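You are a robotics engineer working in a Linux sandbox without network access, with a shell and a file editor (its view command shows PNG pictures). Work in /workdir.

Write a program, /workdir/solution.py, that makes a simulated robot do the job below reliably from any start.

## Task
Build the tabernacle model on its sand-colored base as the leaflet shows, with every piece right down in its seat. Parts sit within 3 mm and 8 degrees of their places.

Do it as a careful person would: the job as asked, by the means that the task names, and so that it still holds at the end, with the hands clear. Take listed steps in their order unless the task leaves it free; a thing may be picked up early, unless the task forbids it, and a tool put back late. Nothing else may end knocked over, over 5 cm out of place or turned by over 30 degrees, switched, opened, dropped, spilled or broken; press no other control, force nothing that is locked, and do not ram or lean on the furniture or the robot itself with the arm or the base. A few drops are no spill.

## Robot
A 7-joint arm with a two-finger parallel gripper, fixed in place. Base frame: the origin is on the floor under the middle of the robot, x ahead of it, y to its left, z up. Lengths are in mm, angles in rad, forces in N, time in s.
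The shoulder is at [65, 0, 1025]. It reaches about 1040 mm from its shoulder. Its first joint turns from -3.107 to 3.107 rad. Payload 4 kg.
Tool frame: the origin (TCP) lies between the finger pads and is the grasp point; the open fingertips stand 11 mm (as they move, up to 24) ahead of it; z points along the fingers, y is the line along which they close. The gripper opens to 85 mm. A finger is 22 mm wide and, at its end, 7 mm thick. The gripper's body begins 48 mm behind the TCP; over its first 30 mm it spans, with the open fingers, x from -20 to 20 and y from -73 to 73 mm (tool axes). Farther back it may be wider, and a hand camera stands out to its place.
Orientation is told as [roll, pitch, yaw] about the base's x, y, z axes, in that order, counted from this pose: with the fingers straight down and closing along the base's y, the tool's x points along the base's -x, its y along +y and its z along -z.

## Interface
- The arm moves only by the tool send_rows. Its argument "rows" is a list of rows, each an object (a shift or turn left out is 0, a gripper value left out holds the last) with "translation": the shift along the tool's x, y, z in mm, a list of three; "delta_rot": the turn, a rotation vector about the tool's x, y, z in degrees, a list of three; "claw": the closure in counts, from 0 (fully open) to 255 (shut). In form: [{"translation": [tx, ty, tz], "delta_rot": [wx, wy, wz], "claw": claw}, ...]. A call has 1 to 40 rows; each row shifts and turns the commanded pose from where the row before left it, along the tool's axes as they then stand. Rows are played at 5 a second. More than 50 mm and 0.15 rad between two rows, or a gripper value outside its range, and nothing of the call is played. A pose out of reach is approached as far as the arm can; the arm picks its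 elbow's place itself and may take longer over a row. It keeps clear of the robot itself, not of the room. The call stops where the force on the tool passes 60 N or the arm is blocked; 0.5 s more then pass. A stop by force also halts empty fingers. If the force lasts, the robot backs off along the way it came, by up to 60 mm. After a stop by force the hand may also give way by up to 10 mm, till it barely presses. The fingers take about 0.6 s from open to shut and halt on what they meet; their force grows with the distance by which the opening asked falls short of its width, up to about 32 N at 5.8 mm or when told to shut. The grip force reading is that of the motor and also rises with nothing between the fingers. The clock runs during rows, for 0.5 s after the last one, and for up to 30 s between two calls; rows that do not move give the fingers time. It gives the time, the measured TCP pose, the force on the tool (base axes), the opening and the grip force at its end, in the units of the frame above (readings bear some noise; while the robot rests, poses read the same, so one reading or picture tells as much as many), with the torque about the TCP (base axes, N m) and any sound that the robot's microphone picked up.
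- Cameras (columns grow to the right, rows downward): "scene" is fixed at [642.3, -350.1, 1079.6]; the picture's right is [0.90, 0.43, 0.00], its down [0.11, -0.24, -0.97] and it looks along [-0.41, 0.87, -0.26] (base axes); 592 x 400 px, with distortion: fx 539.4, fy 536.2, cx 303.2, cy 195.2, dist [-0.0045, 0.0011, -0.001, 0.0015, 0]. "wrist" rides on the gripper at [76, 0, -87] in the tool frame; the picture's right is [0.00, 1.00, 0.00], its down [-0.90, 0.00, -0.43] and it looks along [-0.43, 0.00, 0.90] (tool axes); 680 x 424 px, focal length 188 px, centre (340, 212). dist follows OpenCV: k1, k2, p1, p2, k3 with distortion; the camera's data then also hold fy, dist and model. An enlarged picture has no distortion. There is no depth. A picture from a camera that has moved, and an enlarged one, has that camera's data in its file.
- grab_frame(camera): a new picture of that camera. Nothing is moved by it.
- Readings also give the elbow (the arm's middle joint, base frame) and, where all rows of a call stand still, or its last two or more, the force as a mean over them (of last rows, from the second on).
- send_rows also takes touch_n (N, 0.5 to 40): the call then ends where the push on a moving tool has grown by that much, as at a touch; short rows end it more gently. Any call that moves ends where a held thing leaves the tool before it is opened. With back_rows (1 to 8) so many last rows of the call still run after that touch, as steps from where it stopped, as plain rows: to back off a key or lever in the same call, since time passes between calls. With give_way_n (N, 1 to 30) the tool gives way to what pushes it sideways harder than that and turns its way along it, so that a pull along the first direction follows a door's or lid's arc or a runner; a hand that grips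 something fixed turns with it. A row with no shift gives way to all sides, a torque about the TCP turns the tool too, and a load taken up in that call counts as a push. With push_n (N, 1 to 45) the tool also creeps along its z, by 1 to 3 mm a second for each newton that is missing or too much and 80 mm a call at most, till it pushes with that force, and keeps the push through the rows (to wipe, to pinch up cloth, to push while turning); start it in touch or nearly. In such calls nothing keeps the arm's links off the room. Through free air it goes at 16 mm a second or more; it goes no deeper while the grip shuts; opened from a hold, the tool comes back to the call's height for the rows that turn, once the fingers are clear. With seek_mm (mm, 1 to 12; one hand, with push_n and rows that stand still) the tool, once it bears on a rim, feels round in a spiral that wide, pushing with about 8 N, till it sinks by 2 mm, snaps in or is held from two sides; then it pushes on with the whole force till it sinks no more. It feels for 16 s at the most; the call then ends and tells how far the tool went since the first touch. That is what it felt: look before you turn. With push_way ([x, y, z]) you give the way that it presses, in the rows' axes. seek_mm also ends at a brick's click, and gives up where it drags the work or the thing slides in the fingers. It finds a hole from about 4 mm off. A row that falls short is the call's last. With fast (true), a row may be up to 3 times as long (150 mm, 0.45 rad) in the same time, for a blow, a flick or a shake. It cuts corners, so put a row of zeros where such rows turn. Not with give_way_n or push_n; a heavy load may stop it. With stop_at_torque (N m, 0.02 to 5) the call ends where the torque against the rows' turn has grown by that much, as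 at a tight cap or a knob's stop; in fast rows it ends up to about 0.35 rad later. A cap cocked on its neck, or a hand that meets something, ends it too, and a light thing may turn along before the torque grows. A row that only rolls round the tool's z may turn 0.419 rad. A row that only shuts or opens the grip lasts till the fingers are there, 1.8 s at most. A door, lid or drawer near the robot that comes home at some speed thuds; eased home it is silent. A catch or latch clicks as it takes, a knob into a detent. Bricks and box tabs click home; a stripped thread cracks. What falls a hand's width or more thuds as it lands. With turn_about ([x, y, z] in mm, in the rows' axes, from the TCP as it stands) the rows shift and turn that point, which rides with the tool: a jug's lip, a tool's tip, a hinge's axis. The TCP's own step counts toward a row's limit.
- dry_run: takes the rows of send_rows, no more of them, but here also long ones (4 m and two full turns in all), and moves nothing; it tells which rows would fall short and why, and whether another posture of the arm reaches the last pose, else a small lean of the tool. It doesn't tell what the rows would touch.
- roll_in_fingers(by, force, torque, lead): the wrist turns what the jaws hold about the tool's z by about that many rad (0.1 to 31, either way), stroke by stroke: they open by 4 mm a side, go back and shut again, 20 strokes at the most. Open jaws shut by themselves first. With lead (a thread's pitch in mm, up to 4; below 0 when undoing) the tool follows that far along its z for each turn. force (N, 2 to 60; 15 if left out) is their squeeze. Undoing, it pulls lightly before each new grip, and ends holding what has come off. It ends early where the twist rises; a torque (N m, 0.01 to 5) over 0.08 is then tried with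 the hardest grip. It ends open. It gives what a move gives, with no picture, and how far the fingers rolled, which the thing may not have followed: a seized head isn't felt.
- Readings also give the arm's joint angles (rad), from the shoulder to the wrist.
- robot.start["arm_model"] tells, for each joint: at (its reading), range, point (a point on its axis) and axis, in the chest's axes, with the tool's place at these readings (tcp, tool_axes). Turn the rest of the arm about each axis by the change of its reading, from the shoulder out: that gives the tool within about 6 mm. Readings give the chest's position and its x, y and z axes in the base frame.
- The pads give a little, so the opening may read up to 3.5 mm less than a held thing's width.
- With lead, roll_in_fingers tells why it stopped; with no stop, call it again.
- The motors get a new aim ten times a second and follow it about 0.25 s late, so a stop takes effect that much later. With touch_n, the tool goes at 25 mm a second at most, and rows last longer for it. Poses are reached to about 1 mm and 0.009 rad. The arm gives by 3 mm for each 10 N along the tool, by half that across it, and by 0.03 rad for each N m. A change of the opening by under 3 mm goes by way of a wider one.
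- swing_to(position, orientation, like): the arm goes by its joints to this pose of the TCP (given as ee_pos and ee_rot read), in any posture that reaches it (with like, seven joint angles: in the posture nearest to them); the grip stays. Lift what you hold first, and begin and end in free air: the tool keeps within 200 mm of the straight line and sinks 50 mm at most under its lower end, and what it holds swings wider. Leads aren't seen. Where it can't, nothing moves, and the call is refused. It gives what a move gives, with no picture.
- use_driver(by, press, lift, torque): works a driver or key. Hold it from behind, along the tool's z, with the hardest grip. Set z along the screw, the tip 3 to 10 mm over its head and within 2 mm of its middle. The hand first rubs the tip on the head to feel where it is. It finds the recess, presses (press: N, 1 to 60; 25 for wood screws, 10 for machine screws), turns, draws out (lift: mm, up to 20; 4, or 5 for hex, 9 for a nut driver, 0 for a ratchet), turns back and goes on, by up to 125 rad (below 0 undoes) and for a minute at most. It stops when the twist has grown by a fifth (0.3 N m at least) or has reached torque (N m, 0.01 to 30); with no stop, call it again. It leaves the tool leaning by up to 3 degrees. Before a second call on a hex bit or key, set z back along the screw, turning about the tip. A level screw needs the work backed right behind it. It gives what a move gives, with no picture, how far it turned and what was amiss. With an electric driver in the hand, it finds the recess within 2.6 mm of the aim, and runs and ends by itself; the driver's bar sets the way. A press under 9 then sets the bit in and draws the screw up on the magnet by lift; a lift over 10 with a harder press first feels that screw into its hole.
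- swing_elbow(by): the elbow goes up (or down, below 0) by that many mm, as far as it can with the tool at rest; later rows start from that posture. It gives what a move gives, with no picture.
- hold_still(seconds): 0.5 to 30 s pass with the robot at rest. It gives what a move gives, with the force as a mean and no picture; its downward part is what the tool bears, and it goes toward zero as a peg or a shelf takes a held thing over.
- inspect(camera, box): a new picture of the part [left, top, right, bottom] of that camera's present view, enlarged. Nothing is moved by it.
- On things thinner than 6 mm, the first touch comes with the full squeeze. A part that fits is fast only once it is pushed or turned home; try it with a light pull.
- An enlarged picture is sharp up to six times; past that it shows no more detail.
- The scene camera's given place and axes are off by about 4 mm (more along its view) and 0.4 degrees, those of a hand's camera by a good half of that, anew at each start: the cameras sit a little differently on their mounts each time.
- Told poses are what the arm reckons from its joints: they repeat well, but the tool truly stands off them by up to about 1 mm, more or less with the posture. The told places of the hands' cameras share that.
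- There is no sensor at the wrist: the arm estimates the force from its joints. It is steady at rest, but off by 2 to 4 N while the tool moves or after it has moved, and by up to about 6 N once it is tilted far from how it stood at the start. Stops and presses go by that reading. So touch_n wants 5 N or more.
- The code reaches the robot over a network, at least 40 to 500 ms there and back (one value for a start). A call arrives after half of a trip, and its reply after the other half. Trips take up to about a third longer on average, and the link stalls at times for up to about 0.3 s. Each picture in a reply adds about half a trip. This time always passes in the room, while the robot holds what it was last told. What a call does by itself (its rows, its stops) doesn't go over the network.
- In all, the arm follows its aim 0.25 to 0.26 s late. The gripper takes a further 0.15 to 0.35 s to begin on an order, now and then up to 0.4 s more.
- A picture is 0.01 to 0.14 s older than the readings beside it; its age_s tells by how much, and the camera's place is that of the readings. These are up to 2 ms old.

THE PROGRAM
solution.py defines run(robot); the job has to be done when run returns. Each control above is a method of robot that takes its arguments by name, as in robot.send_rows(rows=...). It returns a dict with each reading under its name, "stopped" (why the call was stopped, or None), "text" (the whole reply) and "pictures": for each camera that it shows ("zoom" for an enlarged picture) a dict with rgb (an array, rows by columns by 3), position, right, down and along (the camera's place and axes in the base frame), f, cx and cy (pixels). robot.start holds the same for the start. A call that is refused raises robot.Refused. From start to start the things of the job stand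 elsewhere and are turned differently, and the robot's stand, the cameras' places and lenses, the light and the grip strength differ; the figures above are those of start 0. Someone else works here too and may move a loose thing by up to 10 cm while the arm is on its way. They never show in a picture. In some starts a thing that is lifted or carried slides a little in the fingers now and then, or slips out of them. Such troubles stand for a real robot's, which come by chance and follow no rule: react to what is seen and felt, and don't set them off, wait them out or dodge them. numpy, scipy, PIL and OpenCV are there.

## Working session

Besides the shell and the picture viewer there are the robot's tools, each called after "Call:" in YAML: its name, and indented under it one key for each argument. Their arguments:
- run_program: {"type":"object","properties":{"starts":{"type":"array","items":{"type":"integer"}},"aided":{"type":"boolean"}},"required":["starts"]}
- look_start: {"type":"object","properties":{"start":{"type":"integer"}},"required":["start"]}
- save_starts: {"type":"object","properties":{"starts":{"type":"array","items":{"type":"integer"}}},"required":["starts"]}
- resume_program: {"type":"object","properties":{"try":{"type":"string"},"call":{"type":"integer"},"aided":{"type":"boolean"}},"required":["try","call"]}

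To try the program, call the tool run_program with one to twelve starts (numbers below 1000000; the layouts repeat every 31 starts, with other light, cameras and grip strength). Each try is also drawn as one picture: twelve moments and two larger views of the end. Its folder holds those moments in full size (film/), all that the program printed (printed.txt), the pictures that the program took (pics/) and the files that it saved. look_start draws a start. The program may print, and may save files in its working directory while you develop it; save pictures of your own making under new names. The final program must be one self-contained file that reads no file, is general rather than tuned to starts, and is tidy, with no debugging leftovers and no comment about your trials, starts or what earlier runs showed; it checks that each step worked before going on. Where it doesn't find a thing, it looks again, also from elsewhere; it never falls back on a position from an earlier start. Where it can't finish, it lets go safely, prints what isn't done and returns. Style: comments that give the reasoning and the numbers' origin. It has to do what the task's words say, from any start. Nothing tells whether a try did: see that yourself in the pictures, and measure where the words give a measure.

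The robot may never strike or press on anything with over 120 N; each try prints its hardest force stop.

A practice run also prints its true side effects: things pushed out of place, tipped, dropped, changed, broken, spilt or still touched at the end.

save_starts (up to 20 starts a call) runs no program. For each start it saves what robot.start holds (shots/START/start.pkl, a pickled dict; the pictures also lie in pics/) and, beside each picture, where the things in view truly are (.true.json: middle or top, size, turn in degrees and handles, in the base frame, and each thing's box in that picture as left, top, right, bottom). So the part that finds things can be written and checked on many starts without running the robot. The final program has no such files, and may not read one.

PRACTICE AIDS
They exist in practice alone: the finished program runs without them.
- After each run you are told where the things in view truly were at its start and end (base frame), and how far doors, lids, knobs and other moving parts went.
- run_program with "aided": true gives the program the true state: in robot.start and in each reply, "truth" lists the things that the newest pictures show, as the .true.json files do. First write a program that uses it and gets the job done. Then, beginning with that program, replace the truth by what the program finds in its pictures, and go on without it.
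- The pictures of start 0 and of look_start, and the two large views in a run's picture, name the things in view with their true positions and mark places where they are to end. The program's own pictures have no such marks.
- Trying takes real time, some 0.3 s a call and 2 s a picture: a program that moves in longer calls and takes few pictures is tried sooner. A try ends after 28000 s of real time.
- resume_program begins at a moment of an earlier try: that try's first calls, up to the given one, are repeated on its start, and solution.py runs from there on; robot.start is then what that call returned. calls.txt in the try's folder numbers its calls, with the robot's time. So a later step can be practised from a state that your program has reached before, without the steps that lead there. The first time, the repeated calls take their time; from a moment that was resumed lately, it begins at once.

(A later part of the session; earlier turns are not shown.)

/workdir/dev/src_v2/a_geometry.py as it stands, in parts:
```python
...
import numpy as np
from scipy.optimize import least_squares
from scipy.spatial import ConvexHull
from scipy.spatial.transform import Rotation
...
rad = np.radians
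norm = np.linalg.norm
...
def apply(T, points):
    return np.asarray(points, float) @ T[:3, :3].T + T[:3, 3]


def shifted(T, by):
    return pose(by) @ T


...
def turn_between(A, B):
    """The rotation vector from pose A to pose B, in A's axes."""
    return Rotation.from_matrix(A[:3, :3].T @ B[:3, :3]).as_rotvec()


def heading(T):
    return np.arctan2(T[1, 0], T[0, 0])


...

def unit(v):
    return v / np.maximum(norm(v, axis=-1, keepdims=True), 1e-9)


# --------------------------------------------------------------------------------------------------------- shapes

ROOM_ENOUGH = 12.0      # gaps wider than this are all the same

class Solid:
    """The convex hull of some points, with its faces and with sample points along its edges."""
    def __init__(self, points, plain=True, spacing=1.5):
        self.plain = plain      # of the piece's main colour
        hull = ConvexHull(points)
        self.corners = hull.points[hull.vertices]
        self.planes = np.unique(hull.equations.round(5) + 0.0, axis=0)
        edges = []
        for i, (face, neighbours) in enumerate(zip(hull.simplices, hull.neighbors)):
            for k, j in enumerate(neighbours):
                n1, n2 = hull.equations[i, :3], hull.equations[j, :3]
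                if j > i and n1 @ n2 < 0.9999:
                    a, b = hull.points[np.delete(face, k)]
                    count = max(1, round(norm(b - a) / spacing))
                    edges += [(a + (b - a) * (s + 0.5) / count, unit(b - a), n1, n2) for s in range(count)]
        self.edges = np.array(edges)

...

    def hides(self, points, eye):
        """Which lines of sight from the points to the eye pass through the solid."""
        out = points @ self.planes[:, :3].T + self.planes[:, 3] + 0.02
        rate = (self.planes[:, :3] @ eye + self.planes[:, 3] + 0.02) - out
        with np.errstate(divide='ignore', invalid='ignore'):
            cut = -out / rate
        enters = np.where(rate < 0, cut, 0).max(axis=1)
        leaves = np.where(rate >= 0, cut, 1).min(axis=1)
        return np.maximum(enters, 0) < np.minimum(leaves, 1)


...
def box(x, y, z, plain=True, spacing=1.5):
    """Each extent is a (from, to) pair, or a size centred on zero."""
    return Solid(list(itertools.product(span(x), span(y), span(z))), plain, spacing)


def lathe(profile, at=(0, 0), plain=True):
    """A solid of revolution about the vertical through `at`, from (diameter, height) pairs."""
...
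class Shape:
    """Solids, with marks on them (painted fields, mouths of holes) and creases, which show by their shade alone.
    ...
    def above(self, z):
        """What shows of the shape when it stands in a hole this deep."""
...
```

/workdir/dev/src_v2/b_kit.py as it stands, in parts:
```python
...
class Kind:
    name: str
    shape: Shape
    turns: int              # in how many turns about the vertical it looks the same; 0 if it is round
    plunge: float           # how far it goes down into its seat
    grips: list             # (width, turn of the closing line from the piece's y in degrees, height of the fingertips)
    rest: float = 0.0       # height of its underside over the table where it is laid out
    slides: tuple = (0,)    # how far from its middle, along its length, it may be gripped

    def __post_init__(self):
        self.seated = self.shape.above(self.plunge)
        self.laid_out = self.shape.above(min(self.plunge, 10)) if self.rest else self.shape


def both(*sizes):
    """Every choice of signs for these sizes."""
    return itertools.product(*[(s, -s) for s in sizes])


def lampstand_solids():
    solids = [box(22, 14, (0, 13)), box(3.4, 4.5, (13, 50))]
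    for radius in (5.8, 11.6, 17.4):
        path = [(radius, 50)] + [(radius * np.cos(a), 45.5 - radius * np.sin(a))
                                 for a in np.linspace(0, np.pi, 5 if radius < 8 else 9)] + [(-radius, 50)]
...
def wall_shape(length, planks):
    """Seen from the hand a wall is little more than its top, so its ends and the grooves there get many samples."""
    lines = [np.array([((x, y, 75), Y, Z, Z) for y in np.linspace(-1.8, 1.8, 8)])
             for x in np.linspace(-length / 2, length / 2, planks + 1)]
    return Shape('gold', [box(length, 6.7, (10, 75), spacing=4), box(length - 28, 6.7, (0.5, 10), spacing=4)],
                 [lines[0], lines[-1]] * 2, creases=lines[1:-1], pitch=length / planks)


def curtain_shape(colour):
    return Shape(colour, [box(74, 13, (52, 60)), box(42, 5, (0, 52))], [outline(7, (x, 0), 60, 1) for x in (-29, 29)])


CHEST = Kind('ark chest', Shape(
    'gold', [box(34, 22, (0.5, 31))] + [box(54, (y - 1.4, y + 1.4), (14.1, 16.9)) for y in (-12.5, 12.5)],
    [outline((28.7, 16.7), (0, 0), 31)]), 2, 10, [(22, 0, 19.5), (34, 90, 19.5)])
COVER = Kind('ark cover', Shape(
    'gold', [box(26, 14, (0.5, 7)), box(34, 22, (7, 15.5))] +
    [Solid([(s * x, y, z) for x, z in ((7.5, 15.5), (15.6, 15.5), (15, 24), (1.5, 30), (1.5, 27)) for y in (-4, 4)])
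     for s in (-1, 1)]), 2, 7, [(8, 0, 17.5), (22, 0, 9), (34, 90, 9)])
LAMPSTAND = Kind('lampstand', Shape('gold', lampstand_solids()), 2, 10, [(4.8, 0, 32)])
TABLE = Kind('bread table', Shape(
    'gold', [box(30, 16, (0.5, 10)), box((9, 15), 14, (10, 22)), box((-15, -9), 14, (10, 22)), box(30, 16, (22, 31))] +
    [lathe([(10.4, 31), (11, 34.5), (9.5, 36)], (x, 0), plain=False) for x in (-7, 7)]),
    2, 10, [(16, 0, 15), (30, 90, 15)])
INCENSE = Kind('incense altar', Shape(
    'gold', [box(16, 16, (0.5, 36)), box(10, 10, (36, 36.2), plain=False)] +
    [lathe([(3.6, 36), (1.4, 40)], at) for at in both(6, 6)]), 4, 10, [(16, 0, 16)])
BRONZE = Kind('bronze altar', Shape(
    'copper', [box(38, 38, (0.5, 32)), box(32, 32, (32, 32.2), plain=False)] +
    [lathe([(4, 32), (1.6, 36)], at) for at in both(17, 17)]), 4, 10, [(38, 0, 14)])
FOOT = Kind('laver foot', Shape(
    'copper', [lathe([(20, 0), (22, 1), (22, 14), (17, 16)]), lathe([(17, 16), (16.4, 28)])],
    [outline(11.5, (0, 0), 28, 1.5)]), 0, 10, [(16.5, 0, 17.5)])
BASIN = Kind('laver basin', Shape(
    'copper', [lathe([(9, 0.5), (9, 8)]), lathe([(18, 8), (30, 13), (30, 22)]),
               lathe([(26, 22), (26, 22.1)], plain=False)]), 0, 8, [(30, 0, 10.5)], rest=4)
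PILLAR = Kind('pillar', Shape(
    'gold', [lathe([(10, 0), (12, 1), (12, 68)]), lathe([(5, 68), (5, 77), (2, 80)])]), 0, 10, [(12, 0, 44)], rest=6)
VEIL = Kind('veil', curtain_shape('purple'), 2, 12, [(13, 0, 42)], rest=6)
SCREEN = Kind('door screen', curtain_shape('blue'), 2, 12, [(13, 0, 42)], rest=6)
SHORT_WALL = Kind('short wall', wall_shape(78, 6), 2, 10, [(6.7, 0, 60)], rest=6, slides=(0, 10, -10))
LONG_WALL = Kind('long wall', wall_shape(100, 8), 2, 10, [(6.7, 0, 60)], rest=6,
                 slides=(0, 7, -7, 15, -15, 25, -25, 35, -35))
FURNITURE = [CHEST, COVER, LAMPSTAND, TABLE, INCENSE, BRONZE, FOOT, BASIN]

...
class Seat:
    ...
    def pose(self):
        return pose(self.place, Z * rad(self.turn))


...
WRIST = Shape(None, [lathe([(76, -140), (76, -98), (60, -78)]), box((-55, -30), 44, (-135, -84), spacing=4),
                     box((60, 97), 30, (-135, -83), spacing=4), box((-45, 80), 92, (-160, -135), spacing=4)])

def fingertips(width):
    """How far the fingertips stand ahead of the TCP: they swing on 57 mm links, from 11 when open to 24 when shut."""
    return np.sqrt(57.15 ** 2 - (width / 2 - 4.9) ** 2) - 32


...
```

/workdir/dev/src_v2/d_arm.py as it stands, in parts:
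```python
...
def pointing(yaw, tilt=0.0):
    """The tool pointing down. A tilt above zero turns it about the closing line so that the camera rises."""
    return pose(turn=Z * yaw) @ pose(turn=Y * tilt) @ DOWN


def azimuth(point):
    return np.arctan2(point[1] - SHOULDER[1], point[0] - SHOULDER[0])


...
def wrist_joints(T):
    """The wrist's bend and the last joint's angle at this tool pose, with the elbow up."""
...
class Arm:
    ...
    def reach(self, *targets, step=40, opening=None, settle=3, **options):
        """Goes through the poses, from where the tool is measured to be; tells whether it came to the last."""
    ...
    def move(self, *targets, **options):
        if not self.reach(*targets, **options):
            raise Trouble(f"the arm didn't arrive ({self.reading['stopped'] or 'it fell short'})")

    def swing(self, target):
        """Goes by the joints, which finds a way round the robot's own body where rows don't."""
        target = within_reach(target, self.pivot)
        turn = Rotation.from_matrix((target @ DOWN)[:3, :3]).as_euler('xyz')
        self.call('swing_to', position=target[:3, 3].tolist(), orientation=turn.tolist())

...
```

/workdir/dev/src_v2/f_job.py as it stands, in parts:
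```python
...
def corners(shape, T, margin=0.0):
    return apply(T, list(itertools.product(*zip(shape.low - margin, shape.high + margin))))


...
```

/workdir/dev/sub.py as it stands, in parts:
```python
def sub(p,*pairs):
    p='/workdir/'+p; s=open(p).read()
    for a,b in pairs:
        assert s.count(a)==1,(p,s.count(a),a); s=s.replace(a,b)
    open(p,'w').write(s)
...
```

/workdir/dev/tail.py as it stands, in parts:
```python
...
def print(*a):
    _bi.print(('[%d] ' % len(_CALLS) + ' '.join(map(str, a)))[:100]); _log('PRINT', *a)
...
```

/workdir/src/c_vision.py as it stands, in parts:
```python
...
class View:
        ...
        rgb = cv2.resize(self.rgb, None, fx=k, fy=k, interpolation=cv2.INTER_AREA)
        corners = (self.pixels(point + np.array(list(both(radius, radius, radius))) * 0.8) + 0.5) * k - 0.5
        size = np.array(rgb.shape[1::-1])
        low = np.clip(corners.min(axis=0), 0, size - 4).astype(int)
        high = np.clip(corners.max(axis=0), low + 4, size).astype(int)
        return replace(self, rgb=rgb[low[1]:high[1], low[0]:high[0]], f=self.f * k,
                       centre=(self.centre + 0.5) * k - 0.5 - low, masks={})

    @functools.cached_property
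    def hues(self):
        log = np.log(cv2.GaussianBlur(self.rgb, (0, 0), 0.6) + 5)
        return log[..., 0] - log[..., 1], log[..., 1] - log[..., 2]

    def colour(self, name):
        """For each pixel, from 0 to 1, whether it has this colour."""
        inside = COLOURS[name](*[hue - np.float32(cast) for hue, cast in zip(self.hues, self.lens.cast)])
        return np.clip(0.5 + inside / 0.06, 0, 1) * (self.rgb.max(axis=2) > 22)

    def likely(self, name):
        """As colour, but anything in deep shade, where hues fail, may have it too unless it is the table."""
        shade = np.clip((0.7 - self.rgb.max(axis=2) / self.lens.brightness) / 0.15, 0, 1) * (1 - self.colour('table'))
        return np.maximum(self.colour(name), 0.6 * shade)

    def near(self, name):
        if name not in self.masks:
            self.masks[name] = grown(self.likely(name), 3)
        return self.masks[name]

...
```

View /workdir/start0/pics/000_scene.png

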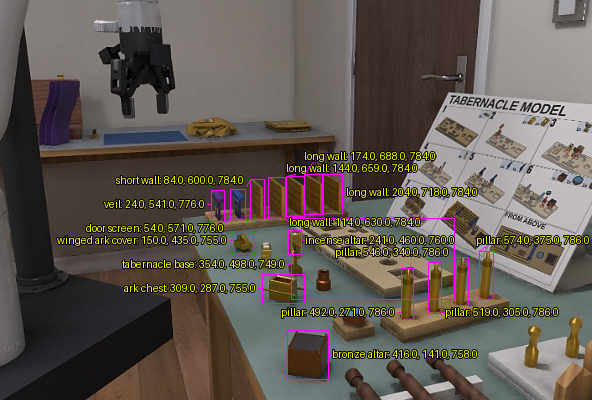

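```bash
cd /workdir && cat dev/load.py dev/replay.py dev/sub.py dev/lg.sh dev/ov.py dev/ins.py dev/endstate.py dev/t_held.py; ls runs; ls shots; ls runs/013_start1 runs/013_start1/film | head -50
```

```text
import glob,pickle,time,sys,json
src=''.join(open(f).read() for f in sorted(glob.glob('/workdir/src/[a-y]_*.py')))
import tempfile; _d=tempfile.mkdtemp(); open(_d+'/sol.py','w').write(src); sys.path.insert(0,_d)
import sol
from sol import *
np.set_printoptions(suppress=True,precision=2,linewidth=170)
def overlay(view,things,others=(),k=1,col=(255,0,0),im=None):
    if im is None: im=cv2.resize(view.rgb.clip(0,255).astype(np.uint8),None,fx=k,fy=k,interpolation=cv2.INTER_CUBIC)
    for sh,T in things:
        p=view.edges(sh,T,others)[0]
        for u in view.pixels(apply(T,p)): 
            u=(u+.5)*k-.5; cv2.circle(im,(int(round(u[0])),int(round(u[1]))),0 if k<2 else 1,col,-1)
    return im
def mont(ims,nc=3,f='/tmp/m.png'):
    h=max(i.shape[0] for i in ims); w=max(i.shape[1] for i in ims)
    W=np.zeros((h*((len(ims)+nc-1)//nc),w*nc,3),np.uint8)
    for j,i in enumerate(ims): W[j//nc*h:j//nc*h+i.shape[0],j%nc*w:j%nc*w+i.shape[1]]=i
    cv2.imwrite(f,W[...,::-1])
def label(im,t):
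    im=np.ascontiguousarray(im); cv2.putText(im,t,(3,14),0,.45,(0,0,0),3); cv2.putText(im,t,(3,14),0,.45,(255,255,255),1); return im
def six(T): return np.r_[T[:3,3],np.degrees(cv2.Rodrigues(T[:3,:3].copy())[0].ravel())]
import re
def seq(f):
    f=open(f,'rb'); out=[]
    while True:
        try: out.append(pickle.load(f))
        except Exception: return out
class Run:
    def __init__(s,name):
        s.dir=glob.glob('/workdir/runs/'+name)[0]
        s.calls=seq(s.dir+'/calls.seq') if glob.glob(s.dir+'/calls.seq') else pickle.load(open(s.dir+'/calls.pkl','rb'))[1]
        files=sorted(glob.glob(s.dir+'/pics/*_zoom.png'),key=lambda f:int(f.split('/')[-1].split('_')[0]))
        idx=[i+1 for i,c in enumerate(s.calls) if c[0]=='inspect']
        s.file=dict(zip(idx,files)); s.log=open(s.dir+'/log.txt').read()
        v=[float(x) for x in re.findall(r'-?\d+\.?\d*(?:e-?\d+)?',re.search(r'CAL (.*)',s.log).group(1))]
        s.lens=Lens(pose(v[:3],rad(v[3:6])),np.array(v[13:15])); s.base=pose(v[6:9],rad(v[9:12]))
        m=re.search(r'SCENE (.*)',s.log)
        if m:
            u=[float(x) for x in re.findall(r'-?\d+\.?\d*(?:e-?\d+)?',m.group(1))]; s.scene=Lens(pose(u[:3],rad(u[3:6])),np.array(u[6:8]),u[8])
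        if len(v)>15: s.lens.brightness=v[15]
        else: learn_cast(s.view(min(s.file)),s.lens)
    def view(s,n):
        r=s.calls[n-1][2]; p=dict(r['pictures']['zoom']); p['rgb']=cv2.imread(s.file[n])[...,::-1]
        w=[c[2]['gripper_width'] for c in s.calls[:n] if 'gripper_width' in c[2]][-1]
        cam=s.calls[n-1][1]['camera']
        if cam=='scene':
            rec=[c[2] for c in s.calls[:n] if 'ee_pos' in c[2]][-1]
            return View.of(p,s.scene,pose(rec['ee_pos'],Rotation.from_euler('xyz',rec['ee_rot']).as_matrix())@DOWN,w)
        return View.of(p,s.lens,camera_of(p)@inverse(CAMERA_ON_TOOL),w)
    def truth(s,n,name):
        for k in range(n,0,-1):
            t=s.calls[k-1][2].get('truth')
            if t: return [x for x in t if x['name']==name]
def true_pose(t,shape):
    return pose(np.array(t['centre'])-Z*shape.high[2]/2,Z*rad(t['yaw']))
def dec(x,view):
    if isinstance(x,str) and x=='@view': return view
    if isinstance(x,str) and x.startswith('@'): return eval(x[1:],sol.__dict__)
    if isinstance(x,list): return [dec(y,view) for y in x]
    return x
def vis(r,fn,pick=lambda n,a,o:True):
    last=None
    for n,f,a,o in pickle.load(open(r.dir+'/vis.pkl','rb')):
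        if f==fn and pick(n,a,o):
            if last is None or last[0]!=n: last=n,r.view(n)
            yield n,dec(a,last[1]),o
# replays a recorded run with its own solution.py and stores the arguments of the vision calls (shapes by name)
import sys,os,glob,pickle,cv2,numpy as np,json,tempfile
d='/workdir/runs/'+sys.argv[1]; os.chdir(tempfile.mkdtemp())
def seq(f):
    f=open(f,'rb'); out=[]
    while True:
        try: out.append(pickle.load(f))
        except Exception: return out
calls=seq(d+'/calls.seq'); files=sorted(glob.glob(d+'/pics/*_zoom.png'),key=lambda f:int(f.split('/')[-1].split('_')[0]))
G={'__name__':'sol'}; import types; M=types.ModuleType('sol'); sys.modules['sol']=M; exec(compile(open(d+'/solution.py').read(),'sol','exec'),M.__dict__); M._SAVE=False
class R:
    class Refused(Exception): pass
    def __init__(s):
        s.n=0; s.p=0; s.start=pickle.load(open('/workdir/shots/%d/start.pkl'%int(sys.argv[1].split('start')[1]),'rb'))
    def __getattr__(s,name):
        def f(**kw):
            c=calls[s.n]; assert c[0]==name,(s.n,c[0],name); s.n+=1; out=dict(c[2])
            if name=='inspect':
                out['pictures']={'zoom':dict(out['pictures']['zoom'],rgb=cv2.imread(files[s.p])[...,::-1])}; s.p+=1
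            return out
        return f
r=R(); D=[]
names={}
for nm,k in M.__dict__.items():
    if isinstance(k,M.Kind):
        for a in ('laid_out','seated','shape'): names[id(getattr(k,a))]=nm+'.'+a
    if isinstance(k,M.Shape): names[id(k)]=nm
def enc(x):
    if isinstance(x,M.Shape): return '@'+names[id(x)]
    if isinstance(x,M.View): return '@view'
    if isinstance(x,M.Fit): return (x.pose,x.support,x.count)
    if isinstance(x,(list,tuple)): return [enc(y) for y in x]
    return x
for fn in ('fit_base','fit_held','fit_seated','match'):
    M._wrap(fn,lambda o,t,*a,fn=fn,**k: D.append((r.n,fn,enc(a),enc(o))))
M.run(r); pickle.dump(D,open(d+'/vis.pkl','wb')); print(sys.argv[1],r.n,len(calls),len(D))
def sub(p,*pairs):
    p='/workdir/'+p; s=open(p).read()
    for a,b in pairs:
        assert s.count(a)==1,(p,s.count(a),a); s=s.replace(a,b)
    open(p,'w').write(s)
def between(p,a,b,new):
    p='/workdir/'+p; s=open(p).read(); i=s.index(a); j=s.index(b,i) if b else len(s)
    open(p,'w').write(s[:i]+new+s[j:])
#!/bin/bash
# lg.sh run from to
awk -v a=$2 -v b=$3 '{n=substr($1,2)+0; if (n>=a && n<=b) print}' /workdir/runs/$1/log.txt | sed 's/send_rows/sr/; s/the force on the tool changed.*/touch/; s/  */ /g; s/\[ /[/g; s/ \]/]/g; s/ t[0-9]\.[0-9]$//' | grep -v "${4:-XXXX}" | cut -c1-150
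import sys,pickle,cv2,numpy as np,glob,re
# usage: ov.py run call-range|regex [nc] [size]
run=glob.glob('/workdir/runs/'+sys.argv[1]+'*')[0]
f=open(glob.glob(run+'/over.*')[0],'rb'); O=[]
while True:
    try: o=pickle.load(f); O+=o if isinstance(o,list) else [o]
    except Exception: break
sel=sys.argv[2]
if re.fullmatch(r'[\d,\-]+',sel):
    rs=[[int(x) for x in r.split('-')] for r in sel.split(',')]
    O=[o for o in O if any(r[0]<=o[0]<=r[-1] for r in rs)]
else: O=[o for o in O if re.search(sel,o[1])]
nc=int(sys.argv[3]) if len(sys.argv)>3 else 3; S=int(sys.argv[4]) if len(sys.argv)>4 else 400
ims=[cv2.imdecode(o[2],1) for o in O][:40]
ims=[cv2.resize(i,None,fx=S/max(i.shape[:2]),fy=S/max(i.shape[:2]),interpolation=cv2.INTER_AREA) for i in ims]
h=max(i.shape[0] for i in ims); w=max(i.shape[1] for i in ims)
W=np.zeros((h*((len(ims)+nc-1)//nc),w*nc,3),np.uint8)
for j,i in enumerate(ims): W[j//nc*h:j//nc*h+i.shape[0],j%nc*w:j%nc*w+i.shape[1]]=i
cv2.imwrite('/tmp/m.png',W); print(len(ims),W.shape)
import sys,re,glob
# per piece: what happened at each descent (T touch stop, S seek), slides seen, checks
for d in sorted(glob.glob('/workdir/runs/'+sys.argv[1]+'*'),key=lambda s:int(s.split('start')[-1])):
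    L=open(d+'/log.txt',errors='ignore').read().split('\n'); out=[]; cur=None; pend=None
    for l in L:
        m=re.search(r'^\[(\d+)\] PLAN (.*?) cost.*tilt (\d+) slide (-?\d+).*lean ([\d.]+)/([\d.]+)',l)
        if m:
            nm=m.group(2); cur=['%s@%s%s%s%s'%(nm.split()[-1] if 'altar' not in nm else nm[:6],m.group(1),' t'+m.group(3) if m.group(3)!='0' else '',' s'+m.group(4) if abs(int(m.group(4))) else '',' l'+m.group(6) if m.group(6)!='0.0' else '')]; out.append(cur)
        if cur is None: continue
        if 'send_rows' in l: pend='S' if 'seek_mm' in l else 'T' if 'stopped' in l else ''
        m=re.search(r'held .* dfoot \[(.*?)\] drot \[(.*?)\]',l)
        if m:
            a=[float(x) for x in m.group(1).split()]; r=[float(x) for x in m.group(2).split()]
            if max(map(abs,a))>1.5 or max(map(abs,r))>1.5: cur.append('<%.0f,%.0f,r%.0f>'%(a[0],a[2],r[1]))
        m=re.search(r'misfit \[(.*?)\] \[(.*?)\]',l)
        if m:
            a=[float(x) for x in m.group(2).split()]
            if pend and (pend=='S' or a[2]>1.5): cur.append('%s(%.1f %.1f %.1f)'%(pend,*a))
            pend=None; last=m
        if 'CHECK' in l and 'False' in l and 'foot' not in l: cur.append('BAD['+' '.join(last.group(1).split())+']')
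    print(d.split('/')[-1],len(out),' | '.join(' '.join(c) for c in out if len(c)>1)); print()
from load import *
S=leaflet_order()
def endstate(r):
    last={}
    T=[c[2]['truth'] for c in r.calls if c[2].get('truth')]
    b=[t for tr in T for t in tr if t['name']=='tabernacle base'][-1]
    B=pose(np.array(b['centre'])+9*Z,Z*rad(b['yaw'])); out=[]
    for s in S:
        nm=s.kind.name.replace('ark cover','winged ark cover'); c=apply(B@s.pose,Z*round(s.kind.shape.high[2]+.3)/2)
        seen=[t for tr in T for t in tr if t['name']==nm and norm(np.array(t['centre'])-c)<14]
        if seen: out.append('%s %s t%d'%(nm.split()[-1],(B[:3,:3].T@(np.array(seen[-1]['centre'])-c)).round(0).astype(int),seen[-1]['tilt']))
    return re.sub(r' +',' ','; '.join(out))
if __name__=='__main__':
  for n in sys.argv[1:]: print(n,endstate(Run(n)))
from load import *
NM={'CHEST':'ark chest','COVER':'winged ark cover','LAMPSTAND':'lampstand','TABLE':'bread table','INCENSE':'incense altar','BRONZE':'bronze altar','FOOT':'basin foot','BASIN':'basin','PILLAR':'pillar','VEIL':'veil','SCREEN':'door screen','SHORT_WALL':'short wall','LONG_WALL':'long wall'}
def err(r,n,kind,view,P):
    K=getattr(sol,kind); T=view.tool@P; c=apply(T,Z*K.shape.high[2]/2)
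    ts=[t for t in (r.calls[n-1][2].get('truth') or []) if t['name']==NM[kind] and norm(np.array(t['centre'])-c)<25]
    if not ts: return None
    t=ts[0]; e=(c-t['centre'])@view.tool[:3,:3]
    return np.r_[e,np.degrees(np.arccos(min(1,T[2,2]))),t['tilt']]
def cases(name):
    r=Run(name)
    for n,f,a,o in pickle.load(open(r.dir+'/vis.pkl','rb')):
        if f=='fit_held': yield r,n,a[1][1:].split('.')[0],a,o
if __name__=='__main__':
  for name in sys.argv[1:]:
    E=[]
    for r,n,kind,a,o in cases(name):
        rec=r.calls[n-1][2]; p=rec['pictures']['zoom']; axes=Rotation.from_matrix(np.column_stack([p[k] for k in ('right','down','along')])).as_matrix()
        v=View(None,1,None,pose(p['position'],axes),r.lens); e=err(r,n,kind,v,o[0])
        if e is None: continue
        E.append(e)
        if abs(e[3]-e[4])>1.3 or abs(e[2])>2.5 or abs(e[0])>2: print(name[-3:],n,kind,'%.2f'%o[1],e.round(1))
    E=np.array(E); print(name,len(E),'median',np.median(E[:,:3],axis=0),'mad',np.median(abs(E[:,:3]-np.median(E[:,:3],axis=0)),axis=0))
002_start1
003_start2
004_start2
005_start2
006_start2
007_start2
008_start0
008_start14
008_start17
008_start2
008_start4
008_start5
008_start7
008_start9
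009_start5
010_start1
010_start5
011_start0
011_start2
011_start3
011_start4
011_start6
011_start7
012_start0
013_start0
013_start1
013_start10
013_start11
013_start2
013_start4
013_start5
013_start7
013_start8
013_start9
014_start1
015_start9
0
1
10
11
12
13
14
15
16
17
18
19
2
3
4
5
6
7
8
9
runs/013_start1:
calls.seq
calls.txt
film
film.png
log.txt
over.seq
pics
printed.txt
solution.py
vis.pkl

runs/013_start1/film:
00_0s.png
01_32s.png
02_68s.png
03_94s.png
04_139s.png
05_181s.png
06_256s.png
07_321s.png
08_446s.png
09_553s.png
10_718s.png
11_798s.png
```

```bash
cd /workdir/dev && cat > /tmp/e1.py <<'EOF'
from sub import *
# ---------------- geometry
sub('src/a_geometry.py',
('''from scipy.optimize import least_squares
''','''from scipy.ndimage import gaussian_filter, maximum_filter1d
from scipy.optimize import least_squares
'''),
('''def heading(T):''','''def turn_onto(a, b):
    """The shortest rotation vector that takes direction a to direction b."""
    axis = np.cross(a, b)
    return unit(axis if norm(axis) > 1e-6 else Y) * np.arctan2(norm(axis), a @ b)


def tilt_of(T):
    return np.degrees(np.arccos(np.clip(T[2, 2], -1, 1)))


def heading(T):'''),
('''def unit(v):
    return v / np.maximum(norm(v, axis=-1, keepdims=True), 1e-9)
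''','''def unit(v):
    return v / np.maximum(norm(v, axis=-1, keepdims=True), 1e-9)


def thinned(points, spacing):
    return points[np.unique(np.round(points / spacing), axis=0, return_index=True)[1]]
'''),
('''        self.corners = hull.points[hull.vertices]
''','''        self.corners, self.volume = hull.points[hull.vertices], hull.volume
'''),
('''    def hides(self, points, eye):
        hidden = np.zeros(len(points), bool)''','''    @functools.cached_property
    def undersides(self):
        """The directions, in the shape's axes, that can point down when it lies at rest."""
        mass_centre = np.average([s.corners.mean(axis=0) for s in self.solids], 0, [s.volume for s in self.solids])
        hull = Solid(self.corners, spacing=10)
        # It rests on a face if the weight still bears on that face when it is tipped by 2.5 degrees any way.
        tips = [pose(turn=axis * rad(angle)) for axis in (X, Y, Z) for angle in (2.5, -2.5)]
        normals, heights = hull.planes[:, :3], -(hull.planes[:, :3] @ mass_centre + hull.planes[:, 3])
        return [n for n in normals if all(normals[(normals @ apply(T, n) / heights).argmax()] @ n > 0.999 for T in tips)]

    def hides(self, points, eye):
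        hidden = np.zeros(len(points), bool)'''),
)
# ---------------- kit
sub('src/b_kit.py',
('''    rest: float = 0.0       # height''','''    holds: list             # for a fallen piece: (width, closing line, point between the pads)
    rest: float = 0.0       # height'''),
('''        self.laid_out = self.shape.above(min(self.plunge, 10)) if self.rest else self.shape
''','''        self.laid_out = self.shape.above(min(self.plunge, 10)) if self.rest else self.shape

    def likenesses(self, T):
        """The poses in which the piece looks just as it does at T."""
        count = self.turns or 16
        return [T @ pose(turn=Z * 2 * np.pi * i / count) for i in range(count)]

    def nearest_likeness(self, T, to):
        if self.turns:
            return min(self.likenesses(T), key=lambda like: norm(turn_between(to, like)))
        return pose(T[:3, 3], apply(pose(turn=turn_onto(to[:3, 2], T[:3, 2])), to[:3, :3].T).T)
'''),
("2, 10, [(22, 0, 19.5), (34, 90, 19.5)])","""2, 10, [(22, 0, 19.5), (34, 90, 19.5)],
    [(34, X, (0, 0, 24)), (34, X, (0, 0, 8)), (22, Y, (0, 0, 25)), (22, Y, (0, 0, 6)), (30.5, Z, (0, 0, 15.7))])"""),
("2, 7, [(8, 0, 17.5), (22, 0, 9), (34, 90, 9)])","2, 7, [(8, 0, 17.5), (22, 0, 9), (34, 90, 9)], [(34, X, (0, 0, 11)), (22, Y, (0, 0, 11))])"),
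("LAMPSTAND = Kind('lampstand', Shape('gold', lampstand_solids()), 2, 10, [(4.8, 0, 32)])",
 "LAMPSTAND = Kind('lampstand', Shape('gold', lampstand_solids()), 2, 10, [(4.8, 0, 32)],\n                 [(39.5, X, (0, 0, 47)), (22, X, (0, 0, 8)), (14, Y, (0, 0, 8))])"),
("2, 10, [(16, 0, 15), (30, 90, 15)])","2, 10, [(16, 0, 15), (30, 90, 15)], [(30, X, (0, 0, 20)), (16, Y, (0, 0, 26))])"),
("4, 10, [(16, 0, 16)])","4, 10, [(16, 0, 16)], [(16, Y, (0, 0, 22))])"),
("4, 10, [(38, 0, 14)])","4, 10, [(38, 0, 14)], [(38, Y, (0, 0, 18))])"),
("0, 10, [(16.5, 0, 17.5)])","0, 10, [(16.5, 0, 17.5)], [(22, Y, (0, 0, 10))])"),
("0, 8, [(30, 0, 10.5)], rest=4)","0, 8, [(30, 0, 10.5)], [(30, Y, (0, 0, 17))], rest=4)"),
("""lathe([(5, 68), (5, 77), (2, 80)])]), 0, 10, [(12, 0, 44)], rest=6)""","""lathe([(5, 68), (5, 77), (2, 80)])]),
    0, 10, [(12, 0, 44)], [(12, Y, (0, 0, 45))], rest=6)"""),
("""VEIL = Kind('veil', curtain_shape('purple'), 2, 12, [(13, 0, 42)], rest=6)
SCREEN = Kind('door screen', curtain_shape('blue'), 2, 12, [(13, 0, 42)], rest=6)
SHORT_WALL = Kind('short wall', wall_shape(78, 6), 2, 10, [(6.7, 0, 60)], rest=6, slides=(0, 10, -10))
LONG_WALL = Kind('long wall', wall_shape(100, 8), 2, 10, [(6.7, 0, 60)], rest=6,
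                 slides=(0, 7, -7, 15, -15, 25, -25, 35, -35))
""","""VEIL, SCREEN = (Kind(name, curtain_shape(colour), 2, 12, [(13, 0, 42)], [(74, X, (0, 0, 56)), (42, X, (0, 0, 35))], 6)
                for name, colour in (('veil', 'purple'), ('door screen', 'blue')))
SHORT_WALL = Kind('short wall', wall_shape(78, 6), 2, 10, [(6.7, 0, 60)],
                  [(78, X, (0, 0, 45)), (74.5, Z, (0, 0, 37.7))], rest=6, slides=(0, 10, -10))
LONG_WALL = Kind('long wall', wall_shape(100, 8), 2, 10, [(6.7, 0, 60)],
                 [(74.5, Z, (x, 0, 37.7)) for x in (0, 20, -20)], rest=6, slides=(0, 7, -7, 15, -15, 25, -25, 35, -35))
"""),
("""box((-45, 80), 92, (-160, -135), spacing=4)])""","""box((-45, 80), 92, (-160, -135), spacing=4),
                     box(84, 84, (-330, -160), spacing=8)])"""),
)
EOF
python3 /tmp/e1.py && cat > /tmp/t.py <<'EOF'
import glob
exec(''.join(open(f).read() for f in sorted(glob.glob('/workdir/src/[a-b]_*.py'))))
np.set_printoptions(suppress=True,precision=2,linewidth=170)
for k in [CHEST,COVER,LAMPSTAND,TABLE,INCENSE,BRONZE,FOOT,BASIN,PILLAR,VEIL,SHORT_WALL,LONG_WALL]:
    u=np.array(k.shape.undersides); 
    print(k.name,len(u),np.unique(np.c_[np.hypot(u[:,0],u[:,1]),u[:,2]].round(2),axis=0).tolist() if not k.turns else np.unique(np.c_[abs(u[:,:2]),u[:,2]].round(2),axis=0).tolist())
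EOF
python3 /tmp/t.py
```

```text
dict_keys(['position', 'right', 'down', 'along', 'f', 'cx', 'cy', 'age_s'])
Lens(mount=array([[1., 0., 0., 0.],
       [0., 1., 0., 0.],
       [0., 0., 1., 0.],
       [0., 0., 0., 1.]]), cast=array([ 0.04, -0.01]), brightness=np.float32(128.01996))
0.5242239839953416 334 [ 6.45 -4.    3.72 -0.34 -0.2  -0.36]
0.8502082879847241 170 [-0.29 -0.3   4.29  0.01  3.55  0.05] [286.86 533.19 884.69] 3.4050701625318824 1.1467905044555664
0.8208830392643324 312 [-1.8  -0.37  6.61 -0.05  2.56 -0.03] [288.6  531.62 882.44] 2.4099380176552754 1.9929914474487305Traceback (most recent call last):
  File "/tmp/e1.py", line 1, in <module>
    from sub import *
ModuleNotFoundError: No module named 'sub'
```

```bash
cd /workdir/dev && export PYTHONPATH=/workdir/dev && python3 /tmp/e1.py; cat > /tmp/t1.py <<'EOF'
import glob
exec(''.join(open(f).read() for f in sorted(glob.glob('/workdir/src/[a-b]_*.py'))))
np.set_printoptions(suppress=True,precision=2,linewidth=170)
for k in [CHEST,COVER,LAMPSTAND,TABLE,INCENSE,BRONZE,FOOT,BASIN,PILLAR,VEIL,SHORT_WALL,LONG_WALL]:
    u=np.array(k.shape.undersides); 
    print(k.name,len(u),np.unique(np.c_[np.hypot(u[:,0],u[:,1]),u[:,2]].round(2),axis=0).tolist() if not k.turns else np.unique(np.c_[abs(u[:,:2]),u[:,2]].round(2),axis=0).tolist())
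EOF
python3 /tmp/t1.py
```

```text
Traceback (most recent call last):
  File "/tmp/t1.py", line 2, in <module>
    exec(''.join(open(f).read() for f in sorted(glob.glob('/workdir/src/[a-b]_*.py'))))
    ~~~~^^^^^^^^^^^^^^^^^^^^^^^^^^^^^^^^^^^^^^^^^^^^^^^^^^^^^^^^^^^^^^^^^^^^^^^^^^^^^^^
  File "<string>", line 10, in <module>
ModuleNotFoundError: No module named 'cv2'
```

```bash
cd /workdir/dev && echo $PYTHONPATH; python3 /tmp/t1.py
```

```text
ark chest 12 [[0.0, 0.0, -1.0], [0.0, 0.0, 1.0], [0.0, 0.98, -0.21], [0.0, 0.98, 0.2], [0.0, 1.0, 0.0], [0.81, 0.0, -0.59], [0.82, 0.0, 0.58]]
ark cover 14 [[0.0, 0.0, -1.0], [0.0, 0.0, 1.0], [0.0, 0.85, -0.52], [0.0, 0.9, 0.43], [0.0, 1.0, 0.0], [0.41, 0.0, 0.91], [0.85, 0.0, -0.52], [1.0, 0.0, 0.0]]
lampstand 6 [[0.0, 0.0, -1.0], [0.0, 0.0, 1.0], [0.0, 0.99, 0.11], [0.98, 0.0, -0.18]]
bread table 6 [[0.0, 0.0, -1.0], [0.0, 0.0, 1.0], [0.0, 1.0, 0.0], [1.0, 0.0, 0.0]]
incense altar 6 [[0.0, 0.0, -1.0], [0.0, 0.0, 1.0], [0.0, 1.0, 0.0], [1.0, 0.0, 0.0]]
bronze altar 14 [[0.0, 0.0, -1.0], [0.0, 0.0, 1.0], [0.0, 1.0, -0.0], [0.02, 1.0, 0.0], [1.0, 0.0, -0.0], [1.0, 0.02, 0.0]]
laver foot 26 [[0.0, -1.0], [0.0, 1.0], [1.0, 0.0]]
laver basin 50 [[0.0, -1.0], [0.0, 1.0], [0.77, -0.64], [1.0, 0.0]]
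pillar 25 [[0.0, -1.0], [1.0, 0.0]]
veil 6 [[0.0, 0.0, -1.0], [0.0, 0.0, 1.0], [0.0, 1.0, -0.08], [0.96, 0.0, -0.29]]
short wall 6 [[0.0, 0.0, -1.0], [0.0, 0.0, 1.0], [0.0, 1.0, 0.0], [1.0, 0.0, 0.0]]
long wall 6 [[0.0, 0.0, -1.0], [0.0, 0.0, 1.0], [0.0, 1.0, 0.0], [1.0, 0.0, 0.0]]
```

```bash
cd /workdir && cat src/a_geometry.py src/b_kit.py src/c_vision.py src/d_arm.py > solution.py && cat >> solution.py <<'EOF'

def run(robot):
    arm = Arm(robot)
    p = np.array([150., 330., 740.])
    for tilt, w in ((0, 20), (45, 20), (-30, 20), (20, 20), (0, 75), (45, 75)):
        arm.pivot = Z * fingertips(w)
        T = pose(p) @ pointing(azimuth(p) - rad(90), rad(tilt)) @ pose(-arm.pivot)
        arm.move(shifted(T, Z * 80), opening=w)
        arm.move(shifted(T, Z * 16))
        arm.reach(shifted(T, -Z * 5), step=1, touch_n=6)
        print(tilt, w, arm.width, apply(arm.tool, Z * fingertips(arm.width)).round(2), arm.reading['force'], arm.reading['stopped'] is not None, np.round(arm.reading['joint angles'], 2), np.round(wrist_joints(arm.tool), 2))
        arm.move(shifted(T, Z * 80))
EOF
python3 - <<'EOF'
import json,glob
t=json.load(open(glob.glob('/workdir/shots/0/pics/*scene.true.json')[0]))
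t=t.get('things',t) if isinstance(t,dict) else t
for x in t: print(x['name'],x['centre'])
EOF
```

```text
tabernacle base [354.0, 498.0, 749.0]
long wall [114.0, 630.0, 784.0]
long wall [144.0, 659.0, 784.0]
long wall [174.0, 688.0, 784.0]
long wall [204.0, 718.0, 784.0]
short wall [84.0, 600.0, 784.0]
pillar [492.0, 271.0, 786.0]
pillar [519.0, 305.0, 786.0]
veil [24.0, 541.0, 776.0]
pillar [546.0, 340.0, 786.0]
pillar [574.0, 375.0, 786.0]
door screen [54.0, 571.0, 776.0]
ark chest [309.0, 287.0, 755.0]
winged ark cover [150.0, 435.0, 755.0]
incense altar [241.0, 460.0, 760.0]
bronze altar [416.0, 141.0, 758.0]
```

View /workdir/start0/pics/000_wrist.png

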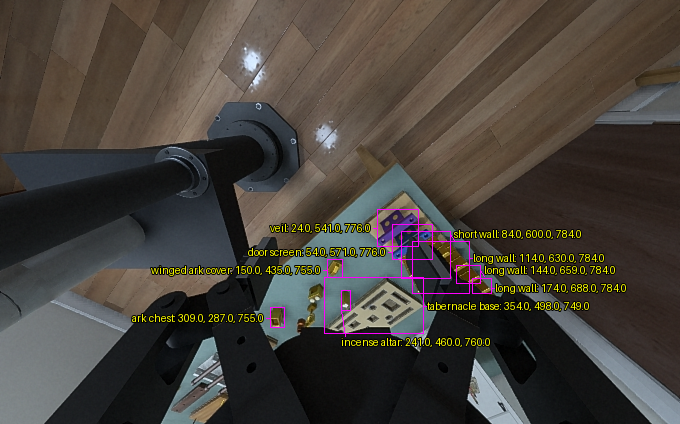

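```bash
cd /workdir && cat src/a_geometry.py src/b_kit.py src/c_vision.py src/d_arm.py > solution.py && cat >> solution.py <<'EOF'

def run(robot):
    arm = Arm(robot)
    p = np.array([130., 492., 740.])
    arm.swing(pose(p + Z * 200) @ pointing(azimuth(p) - rad(180)))
    for tilt, w in ((0, 12), (20, 12), (45, 12), (0, 12)):
        arm.pivot = Z * fingertips(w)
        T = pose(p) @ pointing(azimuth(p) - rad(180), rad(tilt)) @ pose(-arm.pivot)
        arm.move(shifted(T, Z * 80), opening=w)
        arm.move(shifted(T, Z * 16))
        arm.reach(shifted(T, -Z * 5), step=1, touch_n=6)
        print(tilt, w, arm.width, apply(arm.tool, Z * fingertips(arm.width)).round(2), arm.reading['force'], arm.reading['stopped'] is not None, np.round(arm.reading['joint angles'], 2), np.round(wrist_joints(arm.tool), 2))
        arm.move(shifted(T, Z * 80))
EOF
```

```text
(no output)
```

Call:
run_program:
  starts: [0]
  aided: true

```text
start 0: the program ran to its end; ended at 45 s after 17 calls; force stops 0; side effects: none; picture: runs/016_start0/film.png
truly, at the start (base frame, mm): tabernacle base middle [354.0, 498.0, 749.0], turned -39.0 degrees; long wall middle [114.0, 630.0, 784.0], turned -46.0 degrees; long wall middle [144.0, 659.0, 784.0], turned -46.0 degrees; long wall middle [174.0, 688.0, 784.0], turned -46.0 degrees; long wall middle [204.0, 718.0, 784.0], turned -46.0 degrees; short wall middle [84.0, 600.0, 784.0], turned -46.0 degrees; pillar middle [492.0, 271.0, 786.0], turned -38.0 degrees; pillar middle [519.0, 305.0, 786.0], turned -38.0 degrees; veil middle [24.0, 541.0, 776.0], turned -46.0 degrees; pillar middle [546.0, 340.0, 786.0], turned -38.0 degrees; pillar middle [574.0, 375.0, 786.0], turned -38.0 degrees; door screen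 middle [54.0, 571.0, 776.0], turned -46.0 degrees; ark chest middle [309.0, 287.0, 755.0], turned 89.0 degrees; winged ark cover middle [150.0, 435.0, 755.0], turned -119.0 degrees; incense altar middle [241.0, 460.0, 760.0], turned -118.0 degrees; bronze altar middle [416.0, 141.0, 758.0], turned 102.0 degrees
truly, at the end (base frame, mm): tabernacle base middle [354.0, 498.0, 749.0], turned -39.0 degrees; long wall middle [114.0, 630.0, 784.0], turned -46.0 degrees; long wall middle [144.0, 659.0, 784.0], turned -46.0 degrees; long wall middle [174.0, 688.0, 784.0], turned -46.0 degrees; long wall middle [204.0, 718.0, 784.0], turned -46.0 degrees; short wall middle [84.0, 600.0, 784.0], turned -46.0 degrees; pillar middle [492.0, 271.0, 786.0], turned -38.0 degrees; pillar middle [519.0, 305.0, 786.0], turned -38.0 degrees; veil middle [24.0, 541.0, 776.0], turned -46.0 degrees; pillar middle [546.0, 340.0, 786.0], turned -38.0 degrees; pillar middle [574.0, 375.0, 786.0], turned -38.0 degrees; door screen middle [54.0, 571.0, 776.0], turned -46.0 degrees; ark chest middle [309.0, 287.0, 755.0], turned 89.0 degrees; winged ark cover middle [150.0, 435.0, 755.0], turned -119.0 degrees; incense altar middle [241.0, 460.0, 760.0], turned -118.0 degrees; bronze altar middle [416.0, 141.0, 758.0], turned 102.0 degrees
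0 12 11.9 [130.64 492.76 739.36] [0.8, 0.5, 0.0] True [ 1.37  0.8  -0.09  1.66  0.1   0.68 -0.08] [0.68 0.  ]
20 12 11.9 [129.81 492.61 743.08] [-0.6, 1.1, 0.5] True [ 1.42  0.69 -0.01  2.08  0.15  0.03 -0.15] [ 0.03 -0.01]
45 12 11.9 [129.27 491.73 747.15] [0.0, 1.6, 0.6] True [ 1.51  0.89  0.11  2.47  0.06 -1.   -0.1 ] [ 1. -0.]
0 12 11.9 [129.85 492.02 739.06] [0.9, -1.2, 1.3] True [ 1.37  0.8  -0.09  1.67  0.11  0.68 -0.09] [ 0.67 -0.  ]
```

```bash
cd /workdir && wc -l src/*.py && grep -n "undersides\|def likenesses\|holds" src/*.py | head -20
```

```text
  225 src/a_geometry.py
  176 src/b_kit.py
  487 src/c_vision.py
  166 src/d_arm.py
  129 src/e_plan.py
  480 src/f_job.py
 1663 total
src/a_geometry.py:188:    def undersides(self):
src/b_kit.py:12:    holds: list             # for a fallen piece: (width, closing line, point between the pads)
src/b_kit.py:20:    def likenesses(self, T):
src/e_plan.py:58:def likenesses(kind, T):
```

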